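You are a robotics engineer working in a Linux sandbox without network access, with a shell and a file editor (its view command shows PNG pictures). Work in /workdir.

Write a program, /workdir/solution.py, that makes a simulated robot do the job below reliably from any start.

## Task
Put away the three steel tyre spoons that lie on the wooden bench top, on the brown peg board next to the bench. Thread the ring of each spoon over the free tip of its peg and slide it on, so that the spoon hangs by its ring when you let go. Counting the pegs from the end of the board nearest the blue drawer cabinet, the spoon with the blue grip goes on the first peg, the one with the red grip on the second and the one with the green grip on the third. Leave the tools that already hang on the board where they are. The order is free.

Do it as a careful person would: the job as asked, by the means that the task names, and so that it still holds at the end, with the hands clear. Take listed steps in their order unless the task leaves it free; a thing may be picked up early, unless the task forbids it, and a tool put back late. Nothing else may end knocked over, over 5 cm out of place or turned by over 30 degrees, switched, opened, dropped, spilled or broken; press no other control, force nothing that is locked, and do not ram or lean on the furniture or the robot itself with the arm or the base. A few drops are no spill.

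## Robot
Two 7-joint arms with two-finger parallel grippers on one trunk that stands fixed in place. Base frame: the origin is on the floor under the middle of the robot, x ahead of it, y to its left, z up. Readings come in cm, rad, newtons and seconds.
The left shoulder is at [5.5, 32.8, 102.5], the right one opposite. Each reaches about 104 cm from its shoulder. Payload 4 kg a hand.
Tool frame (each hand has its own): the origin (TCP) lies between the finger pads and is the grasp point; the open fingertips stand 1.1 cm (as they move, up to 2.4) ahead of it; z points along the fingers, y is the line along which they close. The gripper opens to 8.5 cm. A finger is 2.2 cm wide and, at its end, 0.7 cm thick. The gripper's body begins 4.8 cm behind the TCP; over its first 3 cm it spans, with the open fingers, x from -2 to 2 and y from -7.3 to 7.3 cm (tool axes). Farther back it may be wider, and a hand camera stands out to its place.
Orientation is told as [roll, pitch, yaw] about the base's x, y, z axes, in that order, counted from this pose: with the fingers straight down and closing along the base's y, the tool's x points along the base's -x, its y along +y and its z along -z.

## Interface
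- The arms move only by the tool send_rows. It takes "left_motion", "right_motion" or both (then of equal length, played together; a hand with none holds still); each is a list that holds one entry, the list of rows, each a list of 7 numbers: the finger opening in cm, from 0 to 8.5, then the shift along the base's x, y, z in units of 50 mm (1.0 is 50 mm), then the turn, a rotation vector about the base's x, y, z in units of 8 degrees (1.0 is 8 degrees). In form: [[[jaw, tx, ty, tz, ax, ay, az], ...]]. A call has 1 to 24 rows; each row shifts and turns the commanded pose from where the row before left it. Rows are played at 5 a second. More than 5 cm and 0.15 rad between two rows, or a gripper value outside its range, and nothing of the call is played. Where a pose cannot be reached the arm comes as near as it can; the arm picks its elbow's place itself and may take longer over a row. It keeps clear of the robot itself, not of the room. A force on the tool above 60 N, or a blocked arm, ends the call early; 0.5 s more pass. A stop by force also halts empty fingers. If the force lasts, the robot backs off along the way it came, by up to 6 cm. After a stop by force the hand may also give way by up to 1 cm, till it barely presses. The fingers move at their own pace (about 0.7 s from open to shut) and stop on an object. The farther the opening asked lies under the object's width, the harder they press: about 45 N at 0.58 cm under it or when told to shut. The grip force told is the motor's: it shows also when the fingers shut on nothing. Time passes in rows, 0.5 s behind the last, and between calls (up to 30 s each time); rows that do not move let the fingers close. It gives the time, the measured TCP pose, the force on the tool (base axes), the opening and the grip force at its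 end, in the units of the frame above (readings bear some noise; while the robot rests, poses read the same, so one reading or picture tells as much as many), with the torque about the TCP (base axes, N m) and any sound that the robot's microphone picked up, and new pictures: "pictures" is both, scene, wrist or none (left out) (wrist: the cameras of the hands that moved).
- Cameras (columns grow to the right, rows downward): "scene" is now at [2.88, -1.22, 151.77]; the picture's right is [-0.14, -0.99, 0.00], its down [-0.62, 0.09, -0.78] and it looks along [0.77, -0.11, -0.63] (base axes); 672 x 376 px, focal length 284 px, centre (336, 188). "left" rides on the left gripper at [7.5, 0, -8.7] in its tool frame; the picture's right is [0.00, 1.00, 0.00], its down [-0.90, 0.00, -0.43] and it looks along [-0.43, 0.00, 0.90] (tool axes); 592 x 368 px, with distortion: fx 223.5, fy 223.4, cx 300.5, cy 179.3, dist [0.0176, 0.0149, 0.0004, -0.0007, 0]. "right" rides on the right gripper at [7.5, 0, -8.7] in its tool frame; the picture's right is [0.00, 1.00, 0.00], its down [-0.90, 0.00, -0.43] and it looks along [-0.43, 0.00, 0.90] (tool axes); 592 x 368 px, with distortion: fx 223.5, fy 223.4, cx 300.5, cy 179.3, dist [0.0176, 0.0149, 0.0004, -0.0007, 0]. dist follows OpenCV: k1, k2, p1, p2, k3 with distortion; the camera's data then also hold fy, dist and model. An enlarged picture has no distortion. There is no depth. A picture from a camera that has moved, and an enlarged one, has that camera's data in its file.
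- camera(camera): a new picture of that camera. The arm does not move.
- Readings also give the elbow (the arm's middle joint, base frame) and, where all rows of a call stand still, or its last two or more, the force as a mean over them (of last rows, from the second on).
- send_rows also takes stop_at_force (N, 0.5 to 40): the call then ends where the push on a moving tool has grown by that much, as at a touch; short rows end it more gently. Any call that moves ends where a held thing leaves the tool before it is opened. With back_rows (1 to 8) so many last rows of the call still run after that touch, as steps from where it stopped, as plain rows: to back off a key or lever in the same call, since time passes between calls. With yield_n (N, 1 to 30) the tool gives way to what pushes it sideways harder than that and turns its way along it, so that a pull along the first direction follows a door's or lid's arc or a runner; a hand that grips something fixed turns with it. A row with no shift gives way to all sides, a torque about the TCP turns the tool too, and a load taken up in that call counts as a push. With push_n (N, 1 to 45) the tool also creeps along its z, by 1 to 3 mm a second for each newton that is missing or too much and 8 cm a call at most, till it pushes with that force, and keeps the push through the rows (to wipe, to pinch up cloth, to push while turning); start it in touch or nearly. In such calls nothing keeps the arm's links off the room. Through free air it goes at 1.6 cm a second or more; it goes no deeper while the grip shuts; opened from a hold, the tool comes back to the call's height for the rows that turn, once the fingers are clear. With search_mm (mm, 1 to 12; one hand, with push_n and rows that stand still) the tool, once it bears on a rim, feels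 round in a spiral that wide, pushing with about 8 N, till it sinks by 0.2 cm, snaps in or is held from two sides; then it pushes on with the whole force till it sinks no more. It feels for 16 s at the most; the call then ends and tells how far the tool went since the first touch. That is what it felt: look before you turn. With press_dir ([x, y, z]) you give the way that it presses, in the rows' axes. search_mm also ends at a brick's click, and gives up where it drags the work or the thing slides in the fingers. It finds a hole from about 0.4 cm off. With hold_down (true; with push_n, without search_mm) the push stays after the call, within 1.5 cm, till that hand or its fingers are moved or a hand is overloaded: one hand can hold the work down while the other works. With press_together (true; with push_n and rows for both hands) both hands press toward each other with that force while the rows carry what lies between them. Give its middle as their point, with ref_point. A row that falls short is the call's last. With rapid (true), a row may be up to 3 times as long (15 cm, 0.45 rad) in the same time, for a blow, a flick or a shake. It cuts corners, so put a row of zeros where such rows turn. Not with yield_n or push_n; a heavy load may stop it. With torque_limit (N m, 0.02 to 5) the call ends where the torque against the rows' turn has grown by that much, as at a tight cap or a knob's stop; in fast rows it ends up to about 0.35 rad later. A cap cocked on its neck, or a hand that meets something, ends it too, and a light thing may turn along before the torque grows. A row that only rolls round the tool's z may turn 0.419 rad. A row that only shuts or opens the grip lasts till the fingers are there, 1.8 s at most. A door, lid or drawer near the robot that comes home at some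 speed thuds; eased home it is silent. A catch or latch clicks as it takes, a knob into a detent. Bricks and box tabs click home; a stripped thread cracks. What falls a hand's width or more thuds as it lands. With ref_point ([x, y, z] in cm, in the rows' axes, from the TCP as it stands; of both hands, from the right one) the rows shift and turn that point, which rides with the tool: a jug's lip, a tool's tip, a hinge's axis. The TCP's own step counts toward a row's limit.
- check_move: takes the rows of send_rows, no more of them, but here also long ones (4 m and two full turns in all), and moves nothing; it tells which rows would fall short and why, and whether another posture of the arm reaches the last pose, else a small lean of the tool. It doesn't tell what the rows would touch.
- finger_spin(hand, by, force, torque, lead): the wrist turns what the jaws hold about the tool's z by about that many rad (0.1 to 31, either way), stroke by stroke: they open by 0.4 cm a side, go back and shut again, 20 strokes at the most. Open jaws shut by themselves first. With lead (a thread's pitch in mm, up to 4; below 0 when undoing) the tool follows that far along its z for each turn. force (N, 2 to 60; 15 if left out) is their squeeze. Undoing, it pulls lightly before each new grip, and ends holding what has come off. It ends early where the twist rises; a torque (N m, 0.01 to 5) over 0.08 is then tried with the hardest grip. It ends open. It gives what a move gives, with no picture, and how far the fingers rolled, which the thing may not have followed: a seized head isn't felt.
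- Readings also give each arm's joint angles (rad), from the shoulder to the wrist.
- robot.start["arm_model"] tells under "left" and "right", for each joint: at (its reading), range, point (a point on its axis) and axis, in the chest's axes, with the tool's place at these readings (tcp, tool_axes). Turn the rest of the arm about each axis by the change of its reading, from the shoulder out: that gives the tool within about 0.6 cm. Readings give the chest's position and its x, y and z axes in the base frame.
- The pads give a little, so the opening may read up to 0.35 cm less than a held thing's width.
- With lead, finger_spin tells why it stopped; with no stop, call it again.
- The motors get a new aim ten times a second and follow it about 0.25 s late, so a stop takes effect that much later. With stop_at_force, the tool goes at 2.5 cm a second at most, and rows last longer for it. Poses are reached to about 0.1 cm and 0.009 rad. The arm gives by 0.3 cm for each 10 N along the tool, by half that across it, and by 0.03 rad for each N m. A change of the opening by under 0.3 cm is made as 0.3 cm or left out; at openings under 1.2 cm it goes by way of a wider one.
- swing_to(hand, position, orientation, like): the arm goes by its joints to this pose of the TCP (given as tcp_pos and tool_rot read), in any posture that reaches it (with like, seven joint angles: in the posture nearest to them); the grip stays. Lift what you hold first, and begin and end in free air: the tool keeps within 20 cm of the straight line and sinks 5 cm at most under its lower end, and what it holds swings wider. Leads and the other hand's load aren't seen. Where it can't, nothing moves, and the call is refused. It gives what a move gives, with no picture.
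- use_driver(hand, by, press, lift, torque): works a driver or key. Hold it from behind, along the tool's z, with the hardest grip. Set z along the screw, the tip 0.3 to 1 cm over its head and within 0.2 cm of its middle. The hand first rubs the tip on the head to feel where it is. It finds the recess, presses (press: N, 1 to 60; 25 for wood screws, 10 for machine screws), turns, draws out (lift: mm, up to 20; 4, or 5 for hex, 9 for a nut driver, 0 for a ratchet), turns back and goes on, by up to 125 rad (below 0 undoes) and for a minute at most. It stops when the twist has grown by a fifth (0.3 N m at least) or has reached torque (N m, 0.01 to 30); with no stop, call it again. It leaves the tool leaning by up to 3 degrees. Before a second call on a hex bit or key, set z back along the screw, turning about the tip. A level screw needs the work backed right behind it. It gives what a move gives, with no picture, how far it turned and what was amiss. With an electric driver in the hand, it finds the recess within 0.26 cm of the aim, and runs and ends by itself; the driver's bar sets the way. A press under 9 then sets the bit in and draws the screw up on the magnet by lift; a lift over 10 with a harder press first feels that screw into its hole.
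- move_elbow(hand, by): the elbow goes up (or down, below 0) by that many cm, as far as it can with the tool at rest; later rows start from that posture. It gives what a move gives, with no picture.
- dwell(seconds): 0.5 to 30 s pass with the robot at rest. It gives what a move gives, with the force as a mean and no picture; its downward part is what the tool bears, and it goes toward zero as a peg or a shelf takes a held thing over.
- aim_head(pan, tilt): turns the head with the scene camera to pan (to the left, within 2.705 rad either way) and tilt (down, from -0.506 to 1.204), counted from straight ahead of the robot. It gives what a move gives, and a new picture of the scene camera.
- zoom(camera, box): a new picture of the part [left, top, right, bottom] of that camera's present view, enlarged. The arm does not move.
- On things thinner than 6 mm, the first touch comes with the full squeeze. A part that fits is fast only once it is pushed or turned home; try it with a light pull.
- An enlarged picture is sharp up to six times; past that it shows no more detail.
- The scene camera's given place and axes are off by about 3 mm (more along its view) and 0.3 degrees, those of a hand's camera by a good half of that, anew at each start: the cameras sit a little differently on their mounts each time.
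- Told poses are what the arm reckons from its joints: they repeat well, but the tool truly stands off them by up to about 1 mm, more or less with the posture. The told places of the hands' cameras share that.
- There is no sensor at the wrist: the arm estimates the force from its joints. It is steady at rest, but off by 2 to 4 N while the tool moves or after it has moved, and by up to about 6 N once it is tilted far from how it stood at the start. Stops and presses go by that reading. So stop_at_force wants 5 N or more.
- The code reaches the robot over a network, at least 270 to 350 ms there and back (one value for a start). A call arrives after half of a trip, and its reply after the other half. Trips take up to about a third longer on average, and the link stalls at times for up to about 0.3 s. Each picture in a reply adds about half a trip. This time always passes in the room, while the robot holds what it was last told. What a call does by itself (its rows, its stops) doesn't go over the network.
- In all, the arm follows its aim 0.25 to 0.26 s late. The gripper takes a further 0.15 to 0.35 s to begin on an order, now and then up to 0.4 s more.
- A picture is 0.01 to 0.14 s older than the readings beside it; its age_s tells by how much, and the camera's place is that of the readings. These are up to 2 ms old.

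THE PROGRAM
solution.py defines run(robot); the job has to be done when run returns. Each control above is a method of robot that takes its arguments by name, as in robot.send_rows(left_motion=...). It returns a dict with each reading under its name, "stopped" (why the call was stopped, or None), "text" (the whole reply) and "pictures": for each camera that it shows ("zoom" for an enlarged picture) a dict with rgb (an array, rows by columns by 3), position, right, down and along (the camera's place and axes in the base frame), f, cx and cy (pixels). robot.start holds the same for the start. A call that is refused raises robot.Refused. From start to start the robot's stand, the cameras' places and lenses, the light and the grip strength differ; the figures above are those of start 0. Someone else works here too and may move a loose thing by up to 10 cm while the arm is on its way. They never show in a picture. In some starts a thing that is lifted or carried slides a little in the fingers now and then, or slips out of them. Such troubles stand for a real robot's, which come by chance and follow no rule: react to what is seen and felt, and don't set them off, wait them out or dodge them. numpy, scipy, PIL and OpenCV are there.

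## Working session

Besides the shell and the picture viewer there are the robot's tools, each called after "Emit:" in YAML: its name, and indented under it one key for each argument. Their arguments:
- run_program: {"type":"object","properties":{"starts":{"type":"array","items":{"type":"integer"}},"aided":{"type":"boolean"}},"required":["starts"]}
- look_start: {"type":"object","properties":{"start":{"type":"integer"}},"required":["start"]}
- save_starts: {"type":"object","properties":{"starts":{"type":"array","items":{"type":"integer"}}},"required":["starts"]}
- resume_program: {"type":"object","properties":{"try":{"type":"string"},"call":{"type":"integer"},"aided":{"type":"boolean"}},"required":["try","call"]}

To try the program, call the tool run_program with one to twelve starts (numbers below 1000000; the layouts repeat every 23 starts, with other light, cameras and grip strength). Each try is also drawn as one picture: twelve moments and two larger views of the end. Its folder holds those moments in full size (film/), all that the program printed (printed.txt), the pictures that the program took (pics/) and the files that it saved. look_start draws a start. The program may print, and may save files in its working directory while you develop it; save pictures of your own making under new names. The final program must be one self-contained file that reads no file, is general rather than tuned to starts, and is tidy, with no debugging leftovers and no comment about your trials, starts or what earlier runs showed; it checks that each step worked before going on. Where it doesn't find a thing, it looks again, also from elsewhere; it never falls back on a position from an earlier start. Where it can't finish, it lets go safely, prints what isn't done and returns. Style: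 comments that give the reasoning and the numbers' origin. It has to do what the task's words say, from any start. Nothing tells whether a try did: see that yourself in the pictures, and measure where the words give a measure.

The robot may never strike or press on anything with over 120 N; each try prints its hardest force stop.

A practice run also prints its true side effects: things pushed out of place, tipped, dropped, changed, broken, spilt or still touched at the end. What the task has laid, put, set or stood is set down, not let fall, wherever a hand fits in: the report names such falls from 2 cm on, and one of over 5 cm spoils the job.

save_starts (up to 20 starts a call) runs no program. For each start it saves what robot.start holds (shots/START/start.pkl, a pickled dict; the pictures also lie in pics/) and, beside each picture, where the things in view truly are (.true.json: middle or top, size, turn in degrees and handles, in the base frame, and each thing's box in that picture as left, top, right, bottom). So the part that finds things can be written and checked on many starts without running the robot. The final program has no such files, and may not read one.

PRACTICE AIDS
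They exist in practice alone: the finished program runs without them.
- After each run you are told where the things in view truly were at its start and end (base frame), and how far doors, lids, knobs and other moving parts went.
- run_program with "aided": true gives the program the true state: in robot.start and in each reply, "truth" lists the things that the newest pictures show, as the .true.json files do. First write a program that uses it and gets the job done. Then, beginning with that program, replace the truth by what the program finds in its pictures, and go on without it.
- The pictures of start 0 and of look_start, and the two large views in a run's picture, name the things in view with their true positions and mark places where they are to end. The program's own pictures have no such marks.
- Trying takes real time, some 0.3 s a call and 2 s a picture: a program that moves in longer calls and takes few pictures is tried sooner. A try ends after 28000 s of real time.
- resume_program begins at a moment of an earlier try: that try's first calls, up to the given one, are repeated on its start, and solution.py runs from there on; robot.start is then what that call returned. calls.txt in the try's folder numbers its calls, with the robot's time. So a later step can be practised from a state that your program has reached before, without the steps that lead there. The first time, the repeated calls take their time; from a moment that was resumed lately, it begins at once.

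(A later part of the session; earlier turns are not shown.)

```bash
cd /workdir; cat dev/p1.py
```

```text
"""Hang the three tyre spoons that lie on the bench on the first three pegs of the board.

The head camera finds a spoon and the right hand takes it from above by its coloured grip, with the
ring right in front of the hand's camera. Tipped forward, that hand holds the spoon upright and looks
through the ring at the peg. Ring and peg are thus measured by one camera, whose mounting error
cancels. Lengths are in cm, angles in rad and forces in N.
"""
import itertools
from collections import namedtuple
from contextlib import suppress

import cv2
import numpy as np
from scipy import ndimage
from scipy.optimize import least_squares
from scipy.spatial.transform import Rotation

UP = np.array([0.0, 0.0, 1.0])

# Place of each spoon in the row of pegs, as the task gives it.
PEG_OF = {"blue": 0, "red": 1, "green": 2}

# The spoons' measures, read off close pictures of the hand camera. Only their lengths differ.
HOLE_RADIUS, RING_RADIUS, STEEL_HALF = 1.07, 1.8, 0.25
GRIP_FROM, GRIP_TO = 3.05, 10.85        # the grip's two ends, counted from the ring's middle
GRIP_WIDTH, GRIP_HALF = 2.4, 0.5        # its width and half its thickness
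SHAFT_WIDTH = 1.9
BLADE_END = {"blue": 24.5, "red": 22.0, "green": 29.5}      # also from the ring's middle

# The pegs' measures, found likewise: a level rod whose last centimetre is bent upward.
PEG_RADIUS, PEG_LENGTH, TIP_RISE, TIP_RUN = 0.3, 9.0, 0.5, 1.0
FLANGE_RADIUS = 0.9
KNOB_DEPTH = 3.5                        # the drawers' knobs stand out so far over the cabinets' foot

# The hand. With the jaws narrowed the fingertips stand 2.2 ahead of the TCP, and 0.2 more when shut
# on a grip. Lifted that much off the bench before they shut, they hold a spoon's middle 1.9 ahead.
NARROW, WIDE = 4.2, 8.5
TIPS_AHEAD, TIPS_LIFT, PAD_AHEAD = 2.2, 0.2, 1.9
# Its outline seen along the fingers (tool x, y): camera, wrist housing, narrowed fingers, wrist.
HAND_OUTLINE = np.array([[x, side * y, 0.0] for x, y in ((10, 2), (8.5, 4.6), (2, 5.3), (-2, 5.3), (-4.7, 2))
                         for side in (-1, 1)])
# How far from the ring to take hold, best first. Up to 9.7 the pads lie wholly on the grip and the
# camera, 7.5 from the TCP, sees the hole. Farther down the shaft will do to move a spoon on the bench.
HOLDS_TO_HANG = (8.2, 8.9, 9.6)
HOLDS_TO_SHIFT = (9.6, 12.2, 13.6, 15.0, 16.4)
MOST_TILT = np.radians(25)              # tipped further in the fingers, the camera would meet the peg
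# Fingers that carry an upright spoon point up by this much, so that it slides into the hand if it
# slides at all. The longest blade then still passes the board at 3 when the ring is over the tip.
LEAN = np.radians(8)
MOST_CREEP = 0.45                       # toward the fingertips: half of what the pads cover of a grip

# Stations in the free air, set by the robot's own build: before each shoulder for a hand that points
# down, and higher up for the right hand when it is level. The joint angles are those of a posture
# that has the elbow up and outward, and the wrist joints near the middle of their ranges.
HOME = {"right": np.array([40.0, -38.0, 115.0]), "left": np.array([26.0, 52.0, 115.0])}
POSTURE = {"right": [-0.09, 0.07, 0.07, 1.45, 0.0, 1.62, 0.16], "left": [-0.6, 0.05, 0.0, 1.55, 0.0, 1.55, 0.6]}
FRONT = np.array([50.0, -40.0, 132.0])

# A spoon's pose: the ring's middle, and axes (columns) toward the ring, across, and into its face.
# These are the axes of a tool that holds the spoon squarely.
Spoon = namedtuple("Spoon", "ring axes")
# A tool's pose; with axes None it stays turned as it is.
Pose = namedtuple("Pose", "tcp axes")
# A peg: the middle of the tip's end face, and the level direction from there to the board.
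Peg = namedtuple("Peg", "tip inward")
# The cabinets' foot: the level direction square to it, and its distance that way from the origin.
Cabinets = namedtuple("Cabinets", "toward distance")


# ------------------------------------------------------------------------------------- geometry

def unit(vector):
    return vector / np.linalg.norm(vector, axis=-1, keepdims=True)


def wrap(angle):
    return (angle + np.pi) % (2 * np.pi) - np.pi


def heading_of(vector):
    return np.arctan2(vector[1], vector[0])


def level(heading):
    return np.array([np.cos(heading), np.sin(heading), 0.0])


def frame(x_axis, z_axis):
    return np.column_stack([x_axis, np.cross(z_axis, x_axis), z_axis])


def flat(heading):
    """Axes of a tool that points down, or of a lying spoon, with camera or ring toward heading."""
    return frame(level(heading), -UP)


def pitched(heading, pitch):
    """Axes of such a tool after it has been tipped toward heading, with the camera rising."""
    return flat(heading) @ turn([0, pitch, 0])


def upright(inward):
    """Axes of a tool that points along inward, or of a hanging spoon, with camera or ring on top."""
    return frame(UP, inward)


def turn(rotation_vector):
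    return Rotation.from_rotvec(rotation_vector).as_matrix()


def pitch_of(axes):
    return np.arctan2(axes[2, 0], -axes[2, 2])


def crossing(rays):
    """The point nearest to all (origin, direction) rays."""
    across = [np.eye(3) - np.outer(way, way) for _, way in rays]
    return np.linalg.lstsq(sum(across), sum(a @ eye for a, (eye, _) in zip(across, rays)), rcond=None)[0]


class View:
    """A picture together with the camera that took it."""

    def __init__(self, picture):
        self.rgb = cv2.GaussianBlur(picture["rgb"].astype(np.float32), (0, 0), 0.7)
        # Ratios of colours don't change with the light's strength; the 10 calms the grain in shadows.
        self.log = np.log(self.rgb + 10)
        # About 0 on steel, and -0.4 to -0.7 on wood, on the board and on coloured things.
        self.greyness = self.log.min(axis=2) - self.log.max(axis=2)
        self.eye = np.array(picture["position"], float)
        self.axes = np.array([picture[name] for name in ("right", "down", "along")], float)
        self.focal = np.array([picture["f"], picture.get("fy", picture["f"])], float)
        self.centre = np.array([picture["cx"], picture["cy"]], float)
        self.dist = np.array(picture.get("dist", np.zeros(5)), float)

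    def _distort(self, point):
        k1, k2, p1, p2, k3 = self.dist
        x, y = point[..., 0], point[..., 1]
        r2 = x * x + y * y
        gain = 1 + r2 * (k1 + r2 * (k2 + r2 * k3))
        return np.stack([x * gain + 2 * p1 * x * y + p2 * (r2 + 2 * x * x),
                         y * gain + p1 * (r2 + 2 * y * y) + 2 * p2 * x * y], axis=-1)

    def depth(self, points):
        return (points - self.eye) @ self.axes[2]

    def pixels(self, points):
        local = (points - self.eye) @ self.axes.T
        return self._distort(local[..., :2] / np.maximum(local[..., 2:], 1e-3)) * self.focal + self.centre

    def rays(self, pixels):
        seen = (np.asarray(pixels, float) - self.centre) / self.focal
        point = seen
        for _ in range(8):
            point = point + seen - self._distort(point)
        return unit(point @ self.axes[:2] + self.axes[2])

    def on_level(self, pixels, height):
        """Where the rays through these pixels meet the level plane of that height."""
        rays = self.rays(pixels)
        return self.eye + rays * (height - self.eye[2]) / np.minimum(rays[..., 2:], -1e-3)

    def sample(self, image, points):
        """The values of a one-channel image where the points show; NaN outside the picture."""
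        pixels = self.pixels(points)
        return ndimage.map_coordinates(image, [pixels[..., 1], pixels[..., 0]], order=1, cval=np.nan)


# --------------------------------------------------------------------------------------- spoons

def tint(image, colour):
    """By how much the grip's own colour channel outdoes the other two."""
    own = ("red", "green", "blue").index(colour)
    others = np.delete(image, own, axis=2)
    return image[..., own] - (others[..., 0] if colour == "blue" else others.max(axis=2))


# Log tints midway between a grip (blue 0.5 and more, red 0.75, green 0.25) and whatever comes
# nearest to it (steel 0.05, wood 0.35 for red).
TINT_LIMIT = {"blue": 0.28, "red": 0.56, "green": 0.13}


def outline():
    """Points on a spoon's visible edges in its own axes, their outward normals, and their part."""
    edges = []
    for along in np.linspace(GRIP_FROM + 0.4, GRIP_TO - 0.4, 12):
        edges += [([-along, side * GRIP_WIDTH / 2, -0.25], [0, side, 0], "side") for side in (-1, 1)]
    for across in np.linspace(-0.7, 0.7, 8):
        edges.append(([-GRIP_FROM, across, -STEEL_HALF], [1, 0, 0], "end"))
        edges.append(([-GRIP_TO, across, -STEEL_HALF], [-1, 0, 0], "end"))
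    for angle in np.linspace(-np.pi, np.pi, 20, endpoint=False):
        radial = level(angle)
        edges.append((HOLE_RADIUS * radial - STEEL_HALF * UP, radial, "ring"))
        if abs(angle) < 2.3:            # beyond that the neck joins the ring
            edges.append((RING_RADIUS * radial - STEEL_HALF * UP, radial, "ring"))
    return tuple(np.array(column) for column in zip(*edges))


EDGE_POINTS, EDGE_NORMALS, EDGE_PARTS = outline()


def edge_offsets(view, colour, spoon, reach):
    """How far along its normal each outline point is from the best edge in reach (NaN: none)."""
    steps = np.linspace(-reach, reach, 25)
    probes = spoon.ring + (EDGE_POINTS[:, None] + steps[:, None] * EDGE_NORMALS[:, None]) @ spoon.axes.T
    # The grip's edge is a fall of its tint. Steel mirrors the room, so its edge is any change.
    grip = view.sample(tint(view.rgb, colour), probes)
    steel = np.stack([view.sample(view.rgb[..., channel], probes) for channel in range(3)], axis=-1)
    change = np.where((EDGE_PARTS == "ring")[:, None], np.linalg.norm(np.diff(steel, axis=1), axis=2),
                      -np.diff(grip, axis=1))
    change = np.clip(np.nan_to_num(change), 0, None)
    middles = (steps[1:] + steps[:-1]) / 2
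    peak = np.argmax(change * np.exp(-0.5 * (middles / reach) ** 2), axis=1)
    strength = change[np.arange(len(peak)), peak]
    weight = change ** 2 * (np.abs(np.arange(len(middles)) - peak[:, None]) <= 2) + 1e-9
    offsets = weight @ middles / weight.sum(axis=1)
    # An edge is to be steeper than 3 grey levels a pixel, which the cameras' grain doesn't reach.
    stride = np.linalg.norm(view.pixels(probes[:, 13]) - view.pixels(probes[:, 12]), axis=1)
    return np.where((strength > 3 * stride) & (peak > 0) & (peak < len(middles) - 1), offsets, np.nan)


def fit_spoon(view, colour, guess, leeway):
    """Draw the outline of guess onto the picture's edges.

    leeway holds how far the guess may be off: three shifts and three turns in the spoon's axes,
    about the grip's middle. Returns the pose, and the share of each part's points that lie on an edge.
    """
    pivot = np.array([-(GRIP_FROM + GRIP_TO) / 2, 0, 0])

    def pose(change):
        axes = guess.axes @ turn(change[3:])
        return Spoon(guess.ring + guess.axes @ (pivot + change[:3]) - axes @ pivot, axes)

    def shown(spoon, points):
        return view.pixels(spoon.ring + points @ spoon.axes.T)

    change = np.zeros(6)
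    # The last reach stays under half the ring's width (0.73), so its two edges aren't mixed up.
    for reach in (0.8, 0.5, 0.3, 0.3):
        spoon = pose(change)
        offsets = edge_offsets(view, colour, spoon, reach)
        used = np.isfinite(offsets) & ((EDGE_PARTS != "ring") | (reach < 0.4))
        if used.sum() < 6:
            break
        points, normals = EDGE_POINTS[used], EDGE_NORMALS[used]
        found = shown(spoon, points + offsets[used, None] * normals)
        tangent = unit(shown(spoon, points + 0.1 * np.cross(UP, normals)) - shown(spoon, points))
        across = tangent[:, ::-1] * [1, -1]
        for _ in range(3):
            # Points that stay over about a pixel off belong to something else, and lose their say.
            def misses(trial):
                return np.sum((shown(pose(trial), points) - found) * across, axis=1)
            weight = 1 / np.hypot(1, misses(change) / (8 * reach ** 2 + 0.3))
            change = least_squares(lambda trial: np.r_[weight * misses(trial), trial / leeway], change).x
    spoon = pose(change)
    close = max(0.15, view.depth(spoon.ring) / view.focal[0])
    on_edge = np.abs(edge_offsets(view, colour, spoon, 2 * close)) < close
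    # Points outside the picture don't count against it, as long as half of a part is left.
    inside = np.isfinite(view.sample(view.rgb[..., 0], spoon.ring + EDGE_POINTS @ spoon.axes.T))
    return spoon, {part: on_edge[EDGE_PARTS == part].mean() / max(inside[EDGE_PARTS == part].mean(), 0.5)
                   for part in ("side", "end", "ring")}


def steel_contrast(view, spoon):
    """How much greyer ring and shaft are than the ground in and beside them; for one ring or many."""
    circle = np.array([level(angle) for angle in np.linspace(0, 2 * np.pi, 12, endpoint=False)])
    shaft = np.array([[-along, 0, 0] for along in np.linspace(GRIP_TO + 1, GRIP_TO + 8, 12)])
    beside = np.array([0, 2.2, 0])

    def mean(points):
        values = view.sample(view.greyness, spoon.ring[..., None, :] + points @ spoon.axes.T)
        return np.ma.masked_invalid(values).mean(axis=-1)

    ring = mean(circle * (HOLE_RADIUS + RING_RADIUS) / 2) - mean(circle * HOLE_RADIUS / 3)
    return np.ma.filled(ring, 0) + np.ma.filled(mean(shaft) - mean(np.vstack([shaft + beside, shaft - beside])), 0)


def find_spoon(view, colour, heights):
    """The spoon of that colour that lies flat between the two heights, or None.

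    Laid back onto a level plane, its grip is a filled oblong of known proportions whose size tells
    how far down it is. The rag, the cabinets and the other coloured things fail these tests.
    """
    mask = (tint(view.log, colour) > TINT_LIMIT[colour]).astype(np.uint8)
    mask = cv2.morphologyEx(mask, cv2.MORPH_CLOSE, np.ones((3, 3), np.uint8))
    middle_height = np.mean(heights) + GRIP_HALF
    best, best_contrast = None, 0.15    # a spoon gives 0.3 to 0.9, bare wood about 0
    for contour in cv2.findContours(mask, cv2.RETR_EXTERNAL, cv2.CHAIN_APPROX_NONE)[0]:
        if len(contour) < 20:
            continue
        points = view.on_level(contour[:, 0], middle_height)[:, :2].astype(np.float32)
        centre, (length, width), degrees = cv2.minAreaRect(points)
        if length < width:
            length, width, degrees = width, length, degrees + 90
        if not 2.2 * width < length < 5.5 * width or cv2.contourArea(points) < 0.65 * length * width:
            continue
        middle = view.eye + (np.r_[centre, middle_height] - view.eye) * (GRIP_TO - GRIP_FROM) / length
        # The size is good to about a tenth of the distance.
        height = np.clip(middle[2], *heights)
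        if abs(height - middle[2]) > 0.15 * (view.eye[2] - height):
            continue
        middle = view.on_level(view.pixels(middle), height + STEEL_HALF) - STEEL_HALF * UP
        for heading in np.radians([degrees, degrees + 180]):
            spoon = Spoon(middle + level(heading) * (GRIP_FROM + GRIP_TO) / 2, flat(heading))
            contrast = steel_contrast(view, spoon)
            if contrast > best_contrast:
                best, best_contrast = spoon, contrast
    if best is None and colour == "green" and np.ptp(heights) < 10:
        return spoon_on_rag(view, np.mean(heights))
    return best


def spoon_on_rag(view, height):
    """The green spoon where it has come to lie on the rag, which is as green as its grip; or None.

    Every green place is tried as the grip's middle, in all directions, for steel at both its ends.
    """
    green = tint(view.log, "green") - TINT_LIMIT["green"]
    places = view.on_level(np.argwhere(green > 0)[:, ::-1], height + STEEL_HALF)
    # Steps of 0.5 and of 4 degrees miss the ring by less than its width.
    places = np.unique(np.round(2 * places) / 2 * [1, 1, 0], axis=0) + height * UP
    half = (GRIP_TO - GRIP_FROM) / 2 - 0.7
    best, best_contrast = None, 0.3
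    for heading in np.radians(np.arange(0, 360, 4)):
        along = view.sample(green, places[:, None] + np.outer([-half, half], level(heading)) + STEEL_HALF * UP)
        rings = places[(along > 0).all(axis=1)] + level(heading) * (GRIP_FROM + GRIP_TO) / 2
        contrasts = steel_contrast(view, Spoon(rings, flat(heading)))
        if contrasts.max(initial=0) > best_contrast:
            best, best_contrast = Spoon(rings[contrasts.argmax()], flat(heading)), contrasts.max()
    return best


def held_spoon(view, colour, tcp, axes):
    """The spoon between the fingers of the tool at (tcp, axes), or None if it doesn't show there.

    The pads leave it two freedoms: to slide lengthwise and to tip about the closing line. Both
    are searched for the pose that has the grip's colour just inside its ends and none just outside.
    """
    own = np.clip(tint(view.log, colour) / TINT_LIMIT[colour], 0, 2)
    margins = np.array([0.15, 0.4, 0.9])
    along = np.r_[GRIP_FROM + margins, GRIP_TO - margins, GRIP_FROM - margins, GRIP_TO + margins]
    sign = np.repeat([1, -1], 6)
    pads = tcp + axes[:, 2] * PAD_AHEAD
    distances = np.arange(2.5, 15.0, 0.15)
    best, best_score = None, 0.0
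    for tilt in np.radians(np.arange(-20, 61, 2)):
        tipped = axes @ turn([0, tilt, 0])
        points = pads + (distances[:, None] - along)[..., None] * tipped[:, 0] - STEEL_HALF * tipped[:, 2]
        scores = np.nan_to_num(view.sample(own, points)) @ sign
        if scores.max() > best_score:
            best, best_score = Spoon(pads + distances[scores.argmax()] * tipped[:, 0], tipped), scores.max()
    if best is None:
        return None
    spoon, shares = fit_spoon(view, colour, best, np.array([0.5, 0.3, 0.3, 0.02, 0.15, 0.04]))
    return spoon if shares["side"] > 0.5 and shares["end"] > 0.4 else None


def find_cabinets(view, middle):
    """The foot of the drawer cabinets, which is where the wood about the spoons' middle ends."""
    cells = middle[:2] + np.stack(np.meshgrid(np.arange(-30, 55, 0.5), np.arange(-35, 35, 0.5), indexing="ij"), axis=-1)
    points = np.concatenate([cells, np.full_like(cells[..., :1], middle[2] - GRIP_HALF)], axis=-1)
    blueness = view.sample(view.log[..., 2] - view.log[..., 0], points)
    redness = view.sample(view.log[..., 0] - view.log[..., 1], points)
    near = np.linalg.norm(cells - middle[:2], axis=-1) < 12
    blueness -= np.nanmedian(blueness[near])
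    redness -= np.nanmedian(redness[near])
    # Drawer fronts and floor are 0.25 or more bluer than the wood; knots are up to 0.3 redder.
    wood = ndimage.binary_opening((blueness < 0.14) & (redness > -0.1) & (redness < 0.35))
    labels, _ = ndimage.label(wood)
    bench = labels == np.argmax(np.bincount(labels[near & wood], minlength=1))
    far = np.array([cells[np.flatnonzero(bench[:, column])[-1], column]
                    for column in np.flatnonzero(bench.sum(axis=0) > 20)])
    # Medians pass over the columns where something hides the wood.
    half = len(far) // 2
    spans = far[half:2 * half] - far[:half]
    toward = unit(np.array([1.0, -np.median(spans[:, 0] / spans[:, 1]), 0.0]))
    return Cabinets(toward, np.median(far @ toward[:2]))


# ----------------------------------------------------------------------------------------- pegs

def steel_on_board(view):
    """How much bluer each pixel is than the brown about it, and the mask of brown surroundings.

    A peg's rod mirrors the board and hardly shows, but its end face and its flange are grey.
    """
    blueness = view.log[..., 2] - view.log[..., 0]
    ground = cv2.medianBlur(np.clip(100 * blueness + 150, 0, 255).astype(np.uint8), 41) / 100 - 1.5
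    brown = ground < -0.37              # the board gives -0.45 to -0.75, the wall above -0.3
    return (np.clip(blueness - ground, 0, None) * brown).astype(np.float32), brown


def round_spots(steel, radius):
    """Middles of the round spots of about that radius (pixels), strongest first."""
    size = max(1.3, 0.7 * radius)
    xx, yy, xy = (-size ** 2 * ndimage.gaussian_filter(steel, size, order=order)
                  for order in ((0, 2), (2, 0), (1, 1)))
    # The lesser of the two curvatures is high on a spot and nil along a rod or an edge.
    roundness = (xx + yy) / 2 - np.hypot((xx - yy) / 2, xy)
    rows, columns = np.nonzero((roundness == ndimage.maximum_filter(roundness, 5)) & (roundness > 0.025))
    spots = []
    for index in np.argsort(-roundness[rows, columns])[:40]:
        row, column = rows[index], columns[index]
        patch = roundness[max(row - 2, 0):row + 3, max(column - 2, 0):column + 3]
        if patch.shape == (5, 5):
            down, right = ndimage.center_of_mass(np.clip(patch - 0.5 * patch[2, 2], 0, None))
            spots.append([column + right - 2, row + down - 2])
    return np.array(spots).reshape(-1, 2)


def shared_spots(views, spots):
    """The points in space at which at least three views show a spot."""
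    found = []
    for first, second in itertools.combinations(range(len(views)), 2):
        for rays in itertools.product(views[first].rays(spots[first]), views[second].rays(spots[second])):
            normal = np.cross(*rays)
            gap = (views[first].eye - views[second].eye) @ normal
            if np.linalg.norm(normal) < 0.1 or abs(gap) > 0.2 * np.linalg.norm(normal):
                continue
            point = crossing([(views[first].eye, rays[0]), (views[second].eye, rays[1])])
            sightings = []
            for view, pixels in zip(views, spots):
                misses = np.linalg.norm(pixels - view.pixels(point), axis=1)
                if len(misses) and misses.min() < 2 and 5 < view.depth(point) < 80:
                    sightings.append((view.eye, view.rays(pixels[misses.argmin()])))
            if len(sightings) >= 3:
                found.append((len(sightings), crossing(sightings)))
    points = []
    for _, point in sorted(found, key=lambda entry: -entry[0]):
        if all(np.linalg.norm(point - other) > 1.5 for other in points):
            points.append(point)
    return points


def find_pegs(views, distance, bench):
    """The row of pegs seen from about that distance, counted from the bench's side.

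    Also tells whether the row begins where the board does, so that no first peg can be missing.
    """
    steel, brown = zip(*(steel_on_board(view) for view in views))
    scale = views[0].focal[0] / distance
    blurred = [ndimage.gaussian_filter(image, 0.4 * FLANGE_RADIUS * scale) for image in steel]
    looking = heading_of(views[0].axes[2])
    ways = np.array([level(looking + change) for change in np.radians(np.arange(-40, 41, 2))])
    pegs = []
    for tip in shared_spots(views, [round_spots(image, PEG_RADIUS * scale) for image in steel]):
        # Screws and glints make spots too, but only a tip has a flange one peg's length behind it.
        flanges = tip + PEG_LENGTH * ways - TIP_RISE * UP
        seen = np.sort([np.nan_to_num(view.sample(image, flanges)) for view, image in zip(views, blurred)], axis=0)
        if seen[1].max() > 0.08:
            pegs.append(Peg(tip, ways[seen[1].argmax()]))

    def in_line_with(peg):
        return [other.tip for other in pegs if abs(other.tip[2] - peg.tip[2]) < 0.5
                and other.inward @ peg.inward > 0.98
                and abs((other.tip - peg.tip) @ peg.inward) < 0.5 + 0.1 * np.linalg.norm(other.tip - peg.tip)]

    tips = sorted(max(map(in_line_with, pegs), key=len, default=[]), key=lambda tip: np.linalg.norm(tip - bench))
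    if len(tips) < 2:
        return [], False
    # The board stands square to the pegs, so the row of tips gives their direction more finely.
    onward = level(heading_of(tips[-1] - tips[0]))
    inward = np.cross(UP, onward) * np.sign(np.cross(UP, onward) @ level(looking))
    spacing = np.linalg.norm(np.diff(tips, axis=0), axis=1).min()
    before = tips[0] + PEG_LENGTH * inward - spacing * onward - np.outer([1, 2, 3], UP)
    board_before = np.array([view.sample(mask.astype(float), before) for view, mask in zip(views, brown)])
    begins = np.sum(board_before < 0.5) > 2 * np.sum(board_before >= 0.5)
    return [Peg(tip, inward) for tip in tips], bool(begins)
```

```bash
cd /workdir; sed -n 1,330p dev/p2.py
```

```text
# --------------------------------------------------------------------------------------- motion

class Setback(Exception):
    """A step didn't work out; the text says how."""


class Blocked(Setback):
    """A step can't work as things lie now, so there is no use in trying it again at once."""


class Link:
    """The robot's controls, with the newest readings kept."""

    def __init__(self, robot):
        self.robot = robot
        self.readings = dict(robot.start)

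    def call(self, control, **arguments):
        try:
            reply = getattr(self.robot, control)(**arguments)
        except self.robot.Refused as refusal:
            raise Setback(f"{control} was refused ({refusal})") from None
        self.readings.update(reply)
        return reply

    def view(self, control, picture, **arguments):
        return View(self.call(control, **arguments)["pictures"][picture])


class Arm:
    """One arm: where its tool is, what it can reach, and moves to a given pose."""

    ZERO_AXES = np.diag([-1.0, 1.0, -1.0])      # the tool's axes when roll, pitch and yaw read zero

    def __init__(self, link, side):
        self.link, self.side, self.jaw = link, side, WIDE
        model = link.readings["arm_model"][side]
        shoulder, elbow, wrist = np.array(model["point"])[[1, 3, 5]]
        self.shoulder = link.readings["chest position"] + shoulder @ np.array(link.readings["chest axes"])
        # 1.5 short of the stretched arm leaves the elbow bent by 0.4 rad.
        self.span = np.linalg.norm(elbow - shoulder) + np.linalg.norm(wrist - elbow) - 1.5
        self.hand_length = np.linalg.norm(model["tcp"] - wrist)

    def reading(self, name):
        return np.array(self.link.readings[f"{self.side}_{name}"], float)

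    @property
    def tcp(self):
        return self.reading("tcp_pos")

    @property
    def axes(self):
        return Rotation.from_euler("xyz", self.reading("tool_rot")).as_matrix() @ self.ZERO_AXES

    @property
    def holding(self):
        """Whether something keeps the shut jaws apart; the grip force shows on nothing too."""
        return self.jaw == 0 and self.reading("opening") > 0.3

    def is_at(self, tcp, axes):
        return np.linalg.norm(self.tcp - tcp) < 1.0 and np.trace(self.axes.T @ axes) > 2.99

    def outward(self, tcp):
        return heading_of(tcp - self.shoulder)

    def twist(self, pose):
        """The camera's heading, counted from the arm's own. The last joint gives 3.05 to either side."""
        return wrap(heading_of(pose.axes[:, 1]) + np.pi / 2 - self.outward(pose.tcp))

    def spare_reach(self, tcp):
        """How much farther out than tcp the tool could stand, pointing down."""
        wrist = tcp + self.hand_length * UP - self.shoulder
        return np.sqrt(max(self.span ** 2 - wrist[2] ** 2, 0)) - np.linalg.norm(wrist[:2])

    def within_reach(self, tcp):
        return tcp + min(self.spare_reach(tcp), 0) * level(self.outward(tcp))

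    def look(self):
        return self.link.view("camera", self.side, camera=self.side)

    def _send(self, steps, **options):
        """Play rows of shifts and rotation vectors. Gives the reason if they are stopped."""
        for part in np.array_split(steps, -(-len(steps) // 24)):
            rows = np.column_stack([np.full(len(part), self.jaw), part[:, :3] / 5, np.degrees(part[:, 3:]) / 8])
            stopped = self.link.call("send_rows", **{f"{self.side}_motion": [rows.tolist()]}, **options)["stopped"]
            if stopped:
                return stopped
        return None

    def _steps(self, start, goal, step):
        """A straight way with an even change of heading and pitch, eased so as not to jerk a load."""
        def angles(pose):
            return np.array([self.outward(pose.tcp) + self.twist(pose), pitch_of(pose.axes)])

        shift = goal.tcp - start.tcp
        change = np.zeros(2) if goal.axes is None else angles(goal) - angles(start)
        count = int(max(np.linalg.norm(shift) / step, np.linalg.norm(change) / 0.12)) + 2      # 0.15 is the limit
        shares = np.minimum(np.minimum(np.arange(count), np.arange(count)[::-1]) + 1, 2.0)
        shares /= shares.sum()
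        way = [start.axes] + [pitched(*pair) for pair in angles(start) + np.outer(np.cumsum(shares), change)]
        turns = Rotation.from_matrix([after @ before.T for before, after in zip(way, way[1:])]).as_rotvec()
        return np.column_stack([np.outer(shares, shift), turns])

    def follow(self, poses, step=3.5, guard=None):
        """Go through the poses by step cm a row, giving up at a push of guard newtons."""
        starts = [Pose(self.tcp, self.axes)] + poses
        steps = np.vstack([self._steps(start, goal, step) for start, goal in zip(starts, poses)])
        stopped = self._send(steps) if guard is None else self._send(steps, stop_at_force=guard)
        if stopped:
            raise Setback(f"a move was stopped ({stopped})")
        if np.linalg.norm(self.tcp - poses[-1].tcp) > 1.0:
            raise Setback(f"the {self.side} hand fell short of its aim")

    def move(self, tcp, axes=None, **options):
        self.follow([Pose(tcp, axes)], **options)

    def sink(self, depth, step, force=6):
        """Go down until the tool touches, and tell if it did. 6 N is just above the reading's drift."""
        steps = self._steps(Pose(self.tcp, self.axes), Pose(self.tcp - depth * UP, None), step)
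        return self._send(steps, stop_at_force=force) is not None

    def set_jaw(self, opening):
        """Open or shut. The still rows let the squeeze build up, or a freed spoon come to rest."""
        self.jaw = opening
        self._send(np.zeros((3, 6)))

    def take_posture(self):
        """Go home in the working posture. Rows leave the elbow to drift toward the joints' limits."""
        angles = Rotation.from_matrix(flat(0.0) @ self.ZERO_AXES).as_euler("xyz")
        for higher in range(6):
            if np.abs(self.reading("joint angles") - POSTURE[self.side]).max() < 0.4:
                return
            home = HOME[self.side] + higher * UP
            try:
                self.link.call("swing_to", hand=self.side, position=home.tolist(), orientation=angles.tolist(),
                               like=POSTURE[self.side])
            except Setback:
                # The planner may find no way from one pose and yet find one from another.
                with suppress(Setback):
                    self.move(home, flat(0.0))
        raise Setback(f"the {self.side} arm didn't get to its working posture")


# ------------------------------------------------------------------------------------------ job

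def grip_middle(spoon):
    return spoon.ring - spoon.axes[:, 0] * (GRIP_FROM + GRIP_TO) / 2


def grasp_point(spoon, hold):
    return spoon.ring - hold * spoon.axes[:, 0] + PAD_AHEAD * UP


def tilt_of(held):
    """How far a spoon, given in the tool's axes, has tipped with its blade away from the hand."""
    return np.arctan2(-held.axes[2, 0], held.axes[0, 0])


def pad_depth(held):
    """How far ahead of the TCP such a spoon passes between the pads."""
    return held.ring[2] + held.ring[0] * np.tan(tilt_of(held))


def outline_shows(shares):
    """Whether a lying spoon fits the picture. On the rag the ring has to stand in for the grip's sides."""
    return shares["end"] > 0.4 and max(shares["side"], shares["ring"]) > 0.5


def lying_spoon(view, colour, heights):
    """The lying spoon with its pose refined by its outline, or None."""
    spoon = find_spoon(view, colour, heights)
    if spoon is None:
        return None
    height_leeway = 0.1 + (heights[1] - heights[0]) / 4
    spoon, shares = fit_spoon(view, colour, spoon, np.array([2, 2, height_leeway, 0.01, 0.01, 0.2]))
    return Spoon(spoon.ring, flat(heading_of(spoon.axes[:, 0]))) if outline_shows(shares) else None


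class Job:
    def __init__(self, robot):
        self.link = Link(robot)
        self.right, self.left = Arm(self.link, "right"), Arm(self.link, "left")
        self.waiting = list(PEG_OF)     # the spoons not yet seen to hang
        self.height = None              # of a lying spoon's middle
        self.felt = False               # whether that height is known by touch
        self.cabinets = None
        self.mid_bench = None           # the place over which spoons are stood up
        self.pegs = []
        self.colour = None              # of the spoon being dealt with
        self.held = None                # its last known pose in the tool's axes
        self.seated = None              # its depth between the pads in a sound grasp

    # ---- stations

    def at_board(self, arm):
        return pitch_of(arm.axes) > 1.0 and np.linalg.norm(arm.tcp - FRONT) < np.linalg.norm(arm.tcp - self.mid_bench)

    def go_home(self, arm):
        """Bring an empty hand to its place beside the bench, pointing down with the camera ahead."""
        if self.at_board(arm):
            self.go_front()
        elif not arm.is_at(HOME[arm.side], flat(0.0)):
            # Up first: by 4 to clear a spoon between the fingers, then to 13 for all else on the bench.
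            for lift in (4, 13):
                height = self.height + PAD_AHEAD + lift
                if arm.tcp[2] < height - 2:
                    arm.move(arm.within_reach(np.r_[arm.tcp[:2], height]))
            with suppress(Setback):
                arm.move(HOME[arm.side], flat(0.0))
        arm.take_posture()

    def go_front(self):
        """Bring the right hand to its place before the board, pointing ahead with the camera on top."""
        axes = pitched(0.0, np.pi / 2 + LEAN)
        if not self.right.is_at(FRONT, axes):
            self.right.move(FRONT, axes)

    # ---- looking

    def look_down(self, pan):
        return self.link.view("aim_head", "scene", pan=pan, tilt=0.95)

    def locate(self, colour):
        """Find a spoon on the bench with the head, or failing that with the hand from above."""
        heights = (65.0, 105.0) if self.height is None else (self.height,) * 2      # at first, any work bench
        for pan in (0.1, 0.6, -0.4):
            view = self.look_down(pan)
            spoon = find_spoon(view, colour, heights)
            if spoon is not None:
                # Enlarged four times, the grip's size gives its distance to about a centimetre.
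                size = np.array(view.rgb.shape[1::-1])
                corner = np.clip(view.pixels(grip_middle(spoon)) - size / 8, 0, size * 0.75).astype(int)
                box = np.r_[corner, corner + size // 4].tolist()
                spoon = lying_spoon(self.link.view("zoom", "zoom", camera="scene", box=box), colour, heights)
            if spoon is not None:
                return spoon
        self.right.take_posture()
        for sideways in (15.0, 35.0, 55.0):
            self.right.move(self.right.within_reach(HOME["right"] + [0, sideways, -3]))
            spoon = lying_spoon(self.right.look(), colour, heights)
            if spoon is not None:
                break
        self.right.move(HOME["right"])
        return spoon

    def survey_bench(self):
        """Measure the bench by the spoons on it, and settle their order."""
        seen = {colour: self.locate(colour) for colour in PEG_OF}
        grips = {colour: grip_middle(spoon) for colour, spoon in seen.items() if spoon is not None}
        if not grips:
            raise Setback("no spoon is to be seen on the bench")
        shoulder, middle = self.right.shoulder, np.mean(list(grips.values()), axis=0)
        self.height = middle[2]
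        self.cabinets = find_cabinets(self.look_down(0.1), middle)
        # About halfway across the bench, which is 40 deep before the cabinets, and so far from the shoulder
        # that the level hand (31 long) and the folded arm (25) fit in between.
        toward = self.cabinets.toward
        ahead = self.cabinets.distance - 23 - shoulder @ toward
        place = shoulder + ahead * toward + np.sqrt(max(58 ** 2 - ahead ** 2, 0)) * np.cross(UP, toward)
        self.mid_bench = np.r_[place[:2], FRONT[2]]
        # Farthest first: a spoon that slips out falls away from the robot, and so onto bare wood.
        self.waiting.sort(key=lambda colour: -np.linalg.norm(grips.get(colour, shoulder) - shoulder))

    def views_about(self, tcp, inward, sideways, upward):
        """Pictures from four corners about tcp. Rows of like pegs need the change of height to match up."""
        views = []
        for side, up in ((-1, -1), (-0.7, 1), (1, 0.7), (0.7, -1)):
            self.right.move(tcp + side * sideways * np.cross(UP, inward) + up * upward * UP, upright(inward))
            views.append(self.right.look())
        return views

    def survey_pegs(self):
        """Find the row of pegs from afar, then count and measure its first three from nearby."""
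        self.go_front()
        # The camera looks 25 degrees down, and the tips' end faces look up: so from above.
        for heading, offset in ((0.0, [0, 0, 10]), (0.0, [5, -10, 4]), (-0.6, [0, -12, 14]), (0.3, [0, 8, 18])):
            views = self.views_about(FRONT + offset, level(heading), 7.0, 4.0)
            row, _ = find_pegs(views, 35.0, self.mid_bench)
            if row:
                break
        else:
            raise Setback("the row of pegs was not found")
        first, spacing = row[0], row[1].tip - row[0].tip
        # Seen from beyond the second peg, the first tip would show against the wall, so the views keep
        # between the two. Later ones go a peg back, in case the row's beginning was missed from afar.
        for standoff, place in ((9.0, 0.4), (12.0, 0.2), (9.0, -0.6), (12.0, -1.0)):
            views = self.views_about(first.tip + place * spacing - standoff * first.inward, first.inward, 5.0, 3.0)
            row, begins = find_pegs(views, standoff + 10.0, self.mid_bench)
            gaps = np.linalg.norm(np.diff([peg.tip for peg in row[:3]], axis=0), axis=-1)
            if begins and len(row) >= 3 and np.ptp(gaps) < 0.15 * gaps.min():
                self.pegs = row[:3]
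                return
        raise Setback("the first three pegs of the board were not found")

    def look_in_hand(self, arm):
        """Measure anew how the spoon sits in the fingers."""
        for _ in range(2):
            view = arm.look()
            if not arm.holding:
                raise Setback("it slipped out of the fingers")
            spoon = held_spoon(view, self.colour, arm.tcp, arm.axes)
            if spoon is not None:
                self.held = Spoon((spoon.ring - arm.tcp) @ arm.axes, arm.axes.T @ spoon.axes)
                return
        raise Setback("it doesn't show between the fingers")

    def check_hold(self):
        """Measure the spoon in the right hand, and make sure it can still be hung as it sits there."""
        self.look_in_hand(self.right)
        # With the ring under 4 from the pads, fingers and peg would come within a centimetre or two.
        if abs(tilt_of(self.held)) > MOST_TILT or not 4.0 < self.held.ring[0] < 11.0:
            raise Setback("it has slid too far in the fingers")

    def hangs(self, colour):
        """Whether the spoon shows upright before the board, with its ring round its peg's rod."""
        peg = self.pegs[PEG_OF[colour]]
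        axes = upright(peg.inward)
        rest = peg.tip - (TIP_RISE + HOLE_RADIUS - PEG_RADIUS) * UP
        self.right.jaw = WIDE
        for sideways in (0.0, 2.0):
            self.right.move(rest - 8 * peg.inward - 6 * UP + sideways * axes[:, 1], axes)
            view = self.right.look()
            for depth in (4.5, 2.5, 6.5):
                guess = Spoon(rest + depth * peg.inward, axes)
                spoon, shares = fit_spoon(view, colour, guess, np.array([0.5, 0.5, 2, 0.1, 0.05, 0.05]))
                miss = (spoon.ring - rest) @ axes
                if min(shares.values()) > 0.5 and np.hypot(*miss[:2]) < 0.6 and TIP_RUN < miss[2] < PEG_LENGTH:
                    return True
```

```bash
cd /workdir; sed -n 331,630p dev/p2.py; cat dev/dbg.py
```

```text
        return False

    # ---- at the bench

    def room(self, arm, spoon, hold):
        """The least of the hand's gap to the drawers' knobs, the arm's spare reach and its spare twist."""
        tcp = grasp_point(spoon, hold)
        front = np.max((tcp + HAND_OUTLINE @ spoon.axes.T) @ self.cabinets.toward)
        return min(self.cabinets.distance - KNOB_DEPTH - front, arm.spare_reach(tcp + 4 * UP) + 1.5,
                   10 * (3.05 - abs(arm.twist(Pose(tcp, spoon.axes)))))

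    def best_hold(self, arm, spoon, holds):
        """The head's picture is off by up to a centimetre at the cabinets; twice that is kept free."""
        return next((hold for hold in holds if self.room(arm, spoon, hold) > 2.0), None)

    def still_there(self, arm, spoon):
        """The spoon's pose from close above; someone may have moved it while the hand came down."""
        seen, shares = fit_spoon(arm.look(), self.colour, spoon, np.array([0.5, 0.5, 0.2, 0.01, 0.01, 0.05]))
        if not outline_shows(shares) or np.linalg.norm(seen.ring - spoon.ring) > 0.7:
            raise Setback("it no longer lies where it did")
        return Spoon(seen.ring, flat(heading_of(seen.axes[:, 0])))

    def grasp(self, arm, spoon, hold):
        """Come down on a lying spoon, looking on the way, and shut the fingers on it."""
        self.go_home(arm)
        arm.jaw = NARROW
        for _ in range(3):
            # The farther down the shaft, the higher the camera has to be to take in the whole grip.
            arm.move(arm.within_reach(grasp_point(spoon, hold) + max(12, hold) * UP), spoon.axes)
            expected, spoon = spoon, lying_spoon(arm.look(), self.colour, (self.height - 4, self.height + 4))
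            if spoon is None:
                raise Setback("it doesn't show under the hand")
            if self.room(arm, spoon, hold) < 0.5:
                raise Setback("it now lies where this grasp has no room")
            if np.linalg.norm(spoon.ring - expected.ring) < 2.5:
                break
        # At 2 above the grasp the fingertips still clear anything that lies flat on the bench.
        arm.move(grasp_point(spoon, hold) + 2 * UP, spoon.axes, guard=15)
        spoon = self.still_there(arm, spoon)
        arm.move(grasp_point(spoon, hold) + 1.2 * UP, spoon.axes)
        # A grip is only 1 thick and the picture has its height to 0.5, so the bench is found by touch.
        touched = arm.sink(3.4, 0.2)
        height = arm.tcp[2] - TIPS_AHEAD + GRIP_HALF
        if not touched or height > spoon.ring[2] + 0.9:
            raise Setback("the fingertips didn't meet the bench beside it")
        self.height, self.felt = min(height, self.height) if self.felt else height, True
        arm.move(arm.tcp + TIPS_LIFT * UP)
        spoon = self.still_there(arm, spoon)
        self.held = Spoon((spoon.ring - arm.tcp) @ arm.axes, np.eye(3))
        # A finger that came down on something else holds the spoon that much nearer its tip.
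        self.seated = pad_depth(self.held) - (height - self.height)
        arm.set_jaw(0.0)
        if not SHAFT_WIDTH - 0.4 < arm.reading("opening") < GRIP_WIDTH + 0.4:
            arm.set_jaw(NARROW)
            raise Setback("the fingers didn't shut on it")

    def way_up(self):
        """Poses over mid-bench from flat to upright and on up. Until the spoon is upright its blade
        keeps 4 above the wood, so that it hasn't far to fall if it leaves the fingertips."""
        heading = self.right.outward(self.mid_bench)
        overhang, tilt = BLADE_END[self.colour] - self.held.ring[0], max(tilt_of(self.held), 0)
        poses = []
        for pitch in (0.0, 1.0, np.pi / 2 + LEAN):
            height = self.height + 4 + PAD_AHEAD * np.cos(pitch) + overhang * np.sin(min(pitch + tilt, np.pi / 2))
            poses.append(Pose(np.r_[self.mid_bench[:2], height], pitched(heading, pitch)))
        return poses + [Pose(self.mid_bench, poses[-1].axes)]

    def stand_up(self, most_creep):
        """Lift the grasped spoon and turn it upright while it is still over the bench.

        Held flat, it leaves the fingertips if it slides by a centimetre. Upright, it slides lengthwise
        and its ring is too wide to pass the pads, so only in that pose is it carried over the floor.
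        """
        low, *rest = self.way_up()
        self.right.move(self.right.tcp + 4 * UP, step=1.5)
        # Heading outward, the hand tips in the arm's own plane and the wrist needn't spin round.
        self.right.move(*low)
        self.right.follow(rest)
        self.check_hold()
        if pad_depth(self.held) - self.seated > most_creep:
            raise Setback("it sits too near the fingertips")

    def set_down(self, arm):
        """Lower the flat spoon onto what is under it and let go. A drooping blade just swivels up."""
        above = arm.tcp[2] - self.height - PAD_AHEAD
        if above < 1.5 or not arm.sink(above - 0.8, 1.0, force=15):
            arm.sink(2.0, 0.2)
        arm.set_jaw(NARROW)

    def lay_back(self, arm):
        """Put the held spoon back on the bench, retracing the way up from wherever it has got to."""
        if self.at_board(arm):
            self.go_front()
        if pitch_of(arm.axes) > 0.1:
            try:
                self.look_in_hand(arm)
            except Setback:
                # Behind the pads it is hidden, and hangs by its ring with nearly its whole length.
                self.held = Spoon(np.array([1.0, 0.0, 0.0]), np.eye(3))
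            arm.follow([pose for pose in self.way_up()[::-1] if pitch_of(pose.axes) < pitch_of(arm.axes) + 0.1])
        self.set_down(arm)

    def draw_out(self, spoon):
        """Press on the nearer end of a spoon that lies close by the drawers, and draw it 6 away from them."""
        toward = self.cabinets.toward
        spots = spoon.ring - np.outer([GRIP_FROM + 2, BLADE_END[self.colour] - 6], spoon.axes[:, 0])
        if self.cabinets.distance - np.max(spots @ toward) > 15:
            raise Blocked("neither hand can reach it where it lies")
        # Tipped by 0.7, the hand has its camera right over the fingertips, whose lower edge presses.
        axes = pitched(heading_of(toward), 0.7)
        tcp = spots[np.argmin(spots @ toward)] + GRIP_HALF * UP - axes @ [-1.1, 0, TIPS_AHEAD + TIPS_LIFT]
        in_reach = self.right.spare_reach(tcp - self.right.hand_length * (axes[:, 2] + UP)) > 3
        arm = self.right if in_reach else self.left
        self.go_home(self.right)
        arm.move(tcp - 10 * toward + 10 * UP, axes)
        arm.set_jaw(0.0)
        arm.move(tcp + 1.5 * UP, guard=15)
        # A touch higher up than the spoon would be on a knob, and to pull at that would open a drawer.
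        if arm.sink(3.0, 0.2) and arm.tcp[2] < tcp[2] + 0.7:
            arm.follow([Pose(arm.tcp - 0.3 * UP, axes), Pose(arm.tcp - 0.3 * UP - 6 * toward, axes)], step=1.0)
        arm.follow([Pose(arm.tcp + UP, axes), Pose(tcp - 10 * toward + 10 * UP, axes)])
        arm.set_jaw(NARROW)
        self.go_home(arm)

    def shift(self, spoon):
        """Move a spoon to mid-bench if it lies too near the drawers, too far left or the wrong way round."""
        for arm in (self.right, self.left):
            hold = self.best_hold(arm, spoon, HOLDS_TO_SHIFT)
            if hold:
                break
        else:
            self.draw_out(spoon)
            return
        self.go_home(self.right)
        self.grasp(arm, spoon, hold)
        # A centimetre and a half clears the bench and the other spoons, and stays under the knobs.
        arm.move(arm.tcp + 1.5 * UP, step=1.0)
        heading = self.right.outward(self.mid_bench)
        place = self.mid_bench + (HOLDS_TO_HANG[0] - hold) * level(heading)
        arm.move(np.r_[place[:2], arm.tcp[2] + 1], flat(heading), step=2.0)
        self.set_down(arm)
        self.go_home(arm)

    def pick(self):
        """Find the spoon and take it with the right hand as it has to be held for hanging."""
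        for _ in range(5):
            spoon = self.locate(self.colour)
            if spoon is None:
                raise Blocked("it isn't to be seen on the bench")
            hold = self.best_hold(self.right, spoon, HOLDS_TO_HANG)
            if hold:
                self.grasp(self.right, spoon, hold)
                return
            self.shift(spoon)
        raise Setback("it couldn't be brought within reach")

    def clear_away(self):
        """Whatever state a step ended in: leave the hands empty and off the bench."""
        for arm in (self.left, self.right):
            # The spoon may slip out on its way down, too; that ends the move, and the rest is done anew.
            for _ in range(3):
                try:
                    if arm.holding:
                        self.lay_back(arm)
                    if arm.jaw < NARROW:
                        arm.set_jaw(NARROW)
                    self.go_home(arm)
                    break
                except Setback as setback:
                    print(f"While clearing the {arm.side} hand: {setback}")
            else:
                raise Setback(f"the {arm.side} hand couldn't be cleared")

    # ---- at the board

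    def bring_ring(self, peg, place, lean=LEAN, **options):
        """Put the ring's middle at place with the spoon leaning so much, however it sits in the fingers."""
        axes = pitched(heading_of(peg.inward), np.pi / 2 + lean - tilt_of(self.held))
        self.right.move(place - axes @ self.held.ring, axes, **options)

    def ring_miss(self, peg, place):
        """Where the ring is from place: upward, sideways and toward the board."""
        return (self.right.tcp + self.right.axes @ self.held.ring - place) @ upright(peg.inward)

    def thread(self, peg):
        """Pass the ring over the peg's tip, slide it to the middle of the rod and lower it onto it."""
        # Sinking as it goes in, the hole passes the tip dead centre and then clears the rod by 0.4.
        passage = 2.0 * peg.inward - TIP_RISE / 2 * UP
        before, behind = peg.tip - passage, peg.tip + passage
        middle = peg.tip - TIP_RISE * UP + PEG_LENGTH / 2 * peg.inward
        play = HOLE_RADIUS - PEG_RADIUS
        self.bring_ring(peg, before - 6.0 * peg.inward)
        self.check_hold()
        for _ in range(6):
            self.bring_ring(peg, before, step=1.5)
            self.check_hold()
            if np.hypot(*self.ring_miss(peg, before)[:2]) > 0.25:
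                continue
            try:
                self.bring_ring(peg, behind, step=0.5, guard=7)
            except Setback as setback:
                print(f"{self.colour} spoon, at the peg's tip: {setback}")
            # A ring that meets the tip may tip back in the fingers unfelt, so the picture decides.
            self.check_hold()
            miss = self.ring_miss(peg, behind)
            if np.hypot(*miss[:2]) < play + 0.4 and miss[2] > -1.0:
                break
            self.right.move(self.right.tcp - 3.0 * peg.inward, step=0.5)
            self.check_hold()
        else:
            raise Setback("its ring didn't go over the peg's tip")
        self.bring_ring(peg, middle, lean=0.0, step=0.5, guard=10)
        borne = self.right.sink(play + 0.7, 0.1)
        self.look_in_hand(self.right)
        miss = self.ring_miss(peg, middle - play * UP)
        if np.hypot(*miss[:2]) > (0.6 if borne else 0.35) or abs(miss[2]) > 2.5:
            raise Setback("its ring didn't come to rest on the peg")

    def unthread(self, peg):
        """Draw the held spoon back from the board, lifting its ring over the tip if it is on the peg."""
        with suppress(Setback):
            self.look_in_hand(self.right)
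        miss = self.ring_miss(peg, peg.tip - TIP_RISE / 2 * UP)
        if miss[2] > -0.5:
            self.right.move(self.right.tcp - upright(peg.inward)[:, :2] @ miss[:2], step=0.3)
        if miss[2] > -5.0:
            self.right.move(self.right.tcp - (miss[2] + 5.0) * peg.inward, step=0.5, guard=15)

    def hang(self):
        peg = self.pegs[PEG_OF[self.colour]]
        self.go_front()
        try:
            self.thread(peg)
        except Setback as setback:
            if self.right.holding:
                self.unthread(peg)
                raise
            # It may have come loose with its ring already on the peg.
            print(f"{self.colour} spoon: {setback}")
        self.right.set_jaw(NARROW)
        self.right.move(self.right.tcp - 4 * peg.inward, step=1.0)
        if not self.hangs(self.colour):
            raise Setback("it doesn't hang on its peg")
        self.waiting.remove(self.colour)
        self.go_front()

    # ---- the whole

    def put_away(self, colour):
        """Hang one spoon, beginning afresh from a new look at the bench after each setback."""
        self.colour = colour
        for attempt in range(8):
            try:
                self.pick()
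                # The limit eases, lest a camera that reads deep should turn down every grasp.
                self.stand_up(MOST_CREEP + 0.03 * attempt)
                self.hang()
                return
            except Setback as setback:
                print(f"{colour} spoon: {setback}")
                self.clear_away()
                if isinstance(setback, Blocked):
                    return

    def do(self):
        # The left hand only helps out. It first draws back from the drawers, as a swing needs room.
        self.left.move(HOME["left"])
        self.left.take_posture()
        self.right.take_posture()
        self.survey_bench()
        self.survey_pegs()
        self.go_front()
        order = list(self.waiting)
        # A spoon that is hidden or hemmed in gets its turn again when the others are off the bench.
        for _ in range(3):
            for colour in list(self.waiting):
                self.put_away(colour)
            self.go_front()
            self.waiting = [colour for colour in order if not self.hangs(colour)]
            self.go_front()
            if not self.waiting:
                break


def run(robot):
    job = Job(robot)
    try:
        job.do()
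    except Setback as setback:
        print(f"Giving up: {setback}")
        if job.colour is not None:
            with suppress(Setback):
                job.clear_away()
    for colour in PEG_OF:
        print(f"Not done: the {colour} spoon is not on its peg." if colour in job.waiting
              else f"The {colour} spoon hangs on peg {PEG_OF[colour] + 1}.")


# ---- development wrapper
import pickle, builtins, time as _time, traceback
_run = run
def _log(*a):
    with open('log.txt', 'a') as f: builtins.print(*a, file=f)
def print(*a):
    _log('>>', *a); builtins.print(*a)
np.set_printoptions(precision=2, suppress=True, linewidth=170)
def _trace(cls, name):
    f = getattr(cls, name)
    static = isinstance(cls.__dict__[name], staticmethod)
    def g(*a, **k):
        r = f(*a, **k)
        out = r
        if isinstance(r, Spoon): out = ('ring', r.ring, 'u', r.axes[:, 0].round(3))
        _log('   ', name, [x for x in a if isinstance(x, (str, float))], '->', out)
        return r
    setattr(cls, name, staticmethod(g) if static else g)
for _n in ('locate', 'hangs', 'still_there', 'ring_miss', 'best_hold'): _trace(Job, _n)
_lih = Job.look_in_hand
def _l(self, arm):
    _lih(self, arm); _log('    in_hand', self.held.ring, 'tilt %.1f' % np.degrees(tilt_of(self.held)), 'creep %.2f' % (pad_depth(self.held) - self.seated))
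Job.look_in_hand = _l
_ls = lying_spoon
def lying_spoon(*a):
    r = _ls(*a); _log('    lying', a[1], r and (r.ring, r.axes[:, 0])); return r
_sb = Job.survey_bench
def _s(self):
    _sb(self); _log('    bench', self.height, self.cabinets, self.mid_bench, self.waiting)
Job.survey_bench = _s
_fp = find_pegs
def find_pegs(*a):
    r = _fp(*a); _log('    pegs', [p.tip for p in r[0]], r[0][0].inward if r[0] else '', r[1]); return r
_call = Link.call
def _c(self, control, **k):
    r = _call(self, control, **k)
    self.n = getattr(self, 'n', 0) + 1
    h = 'left' if 'left_motion' in k or k.get('hand') == 'left' or k.get('camera') == 'left' else 'right'
    R = self.readings
    _log(self.n, control, h[0], R['time'], R[h + '_tcp_pos'], 'F', R[h + '_contact_force'], 'w', R[h + '_opening'], R[h + '_grip_force'], 'q', np.array(R[h + '_joint angles']), (r.get('stopped') or '')[:110],
         [l for l in r['text'].split('\n') if 'sound' in l or 'hear' in l or 'microph' in l] or '')
    if r.get('pictures'):
        pickle.dump({**R, **r}, open('%03d.pkl' % self.n, 'wb'))
    return r
Link.call = _c
```

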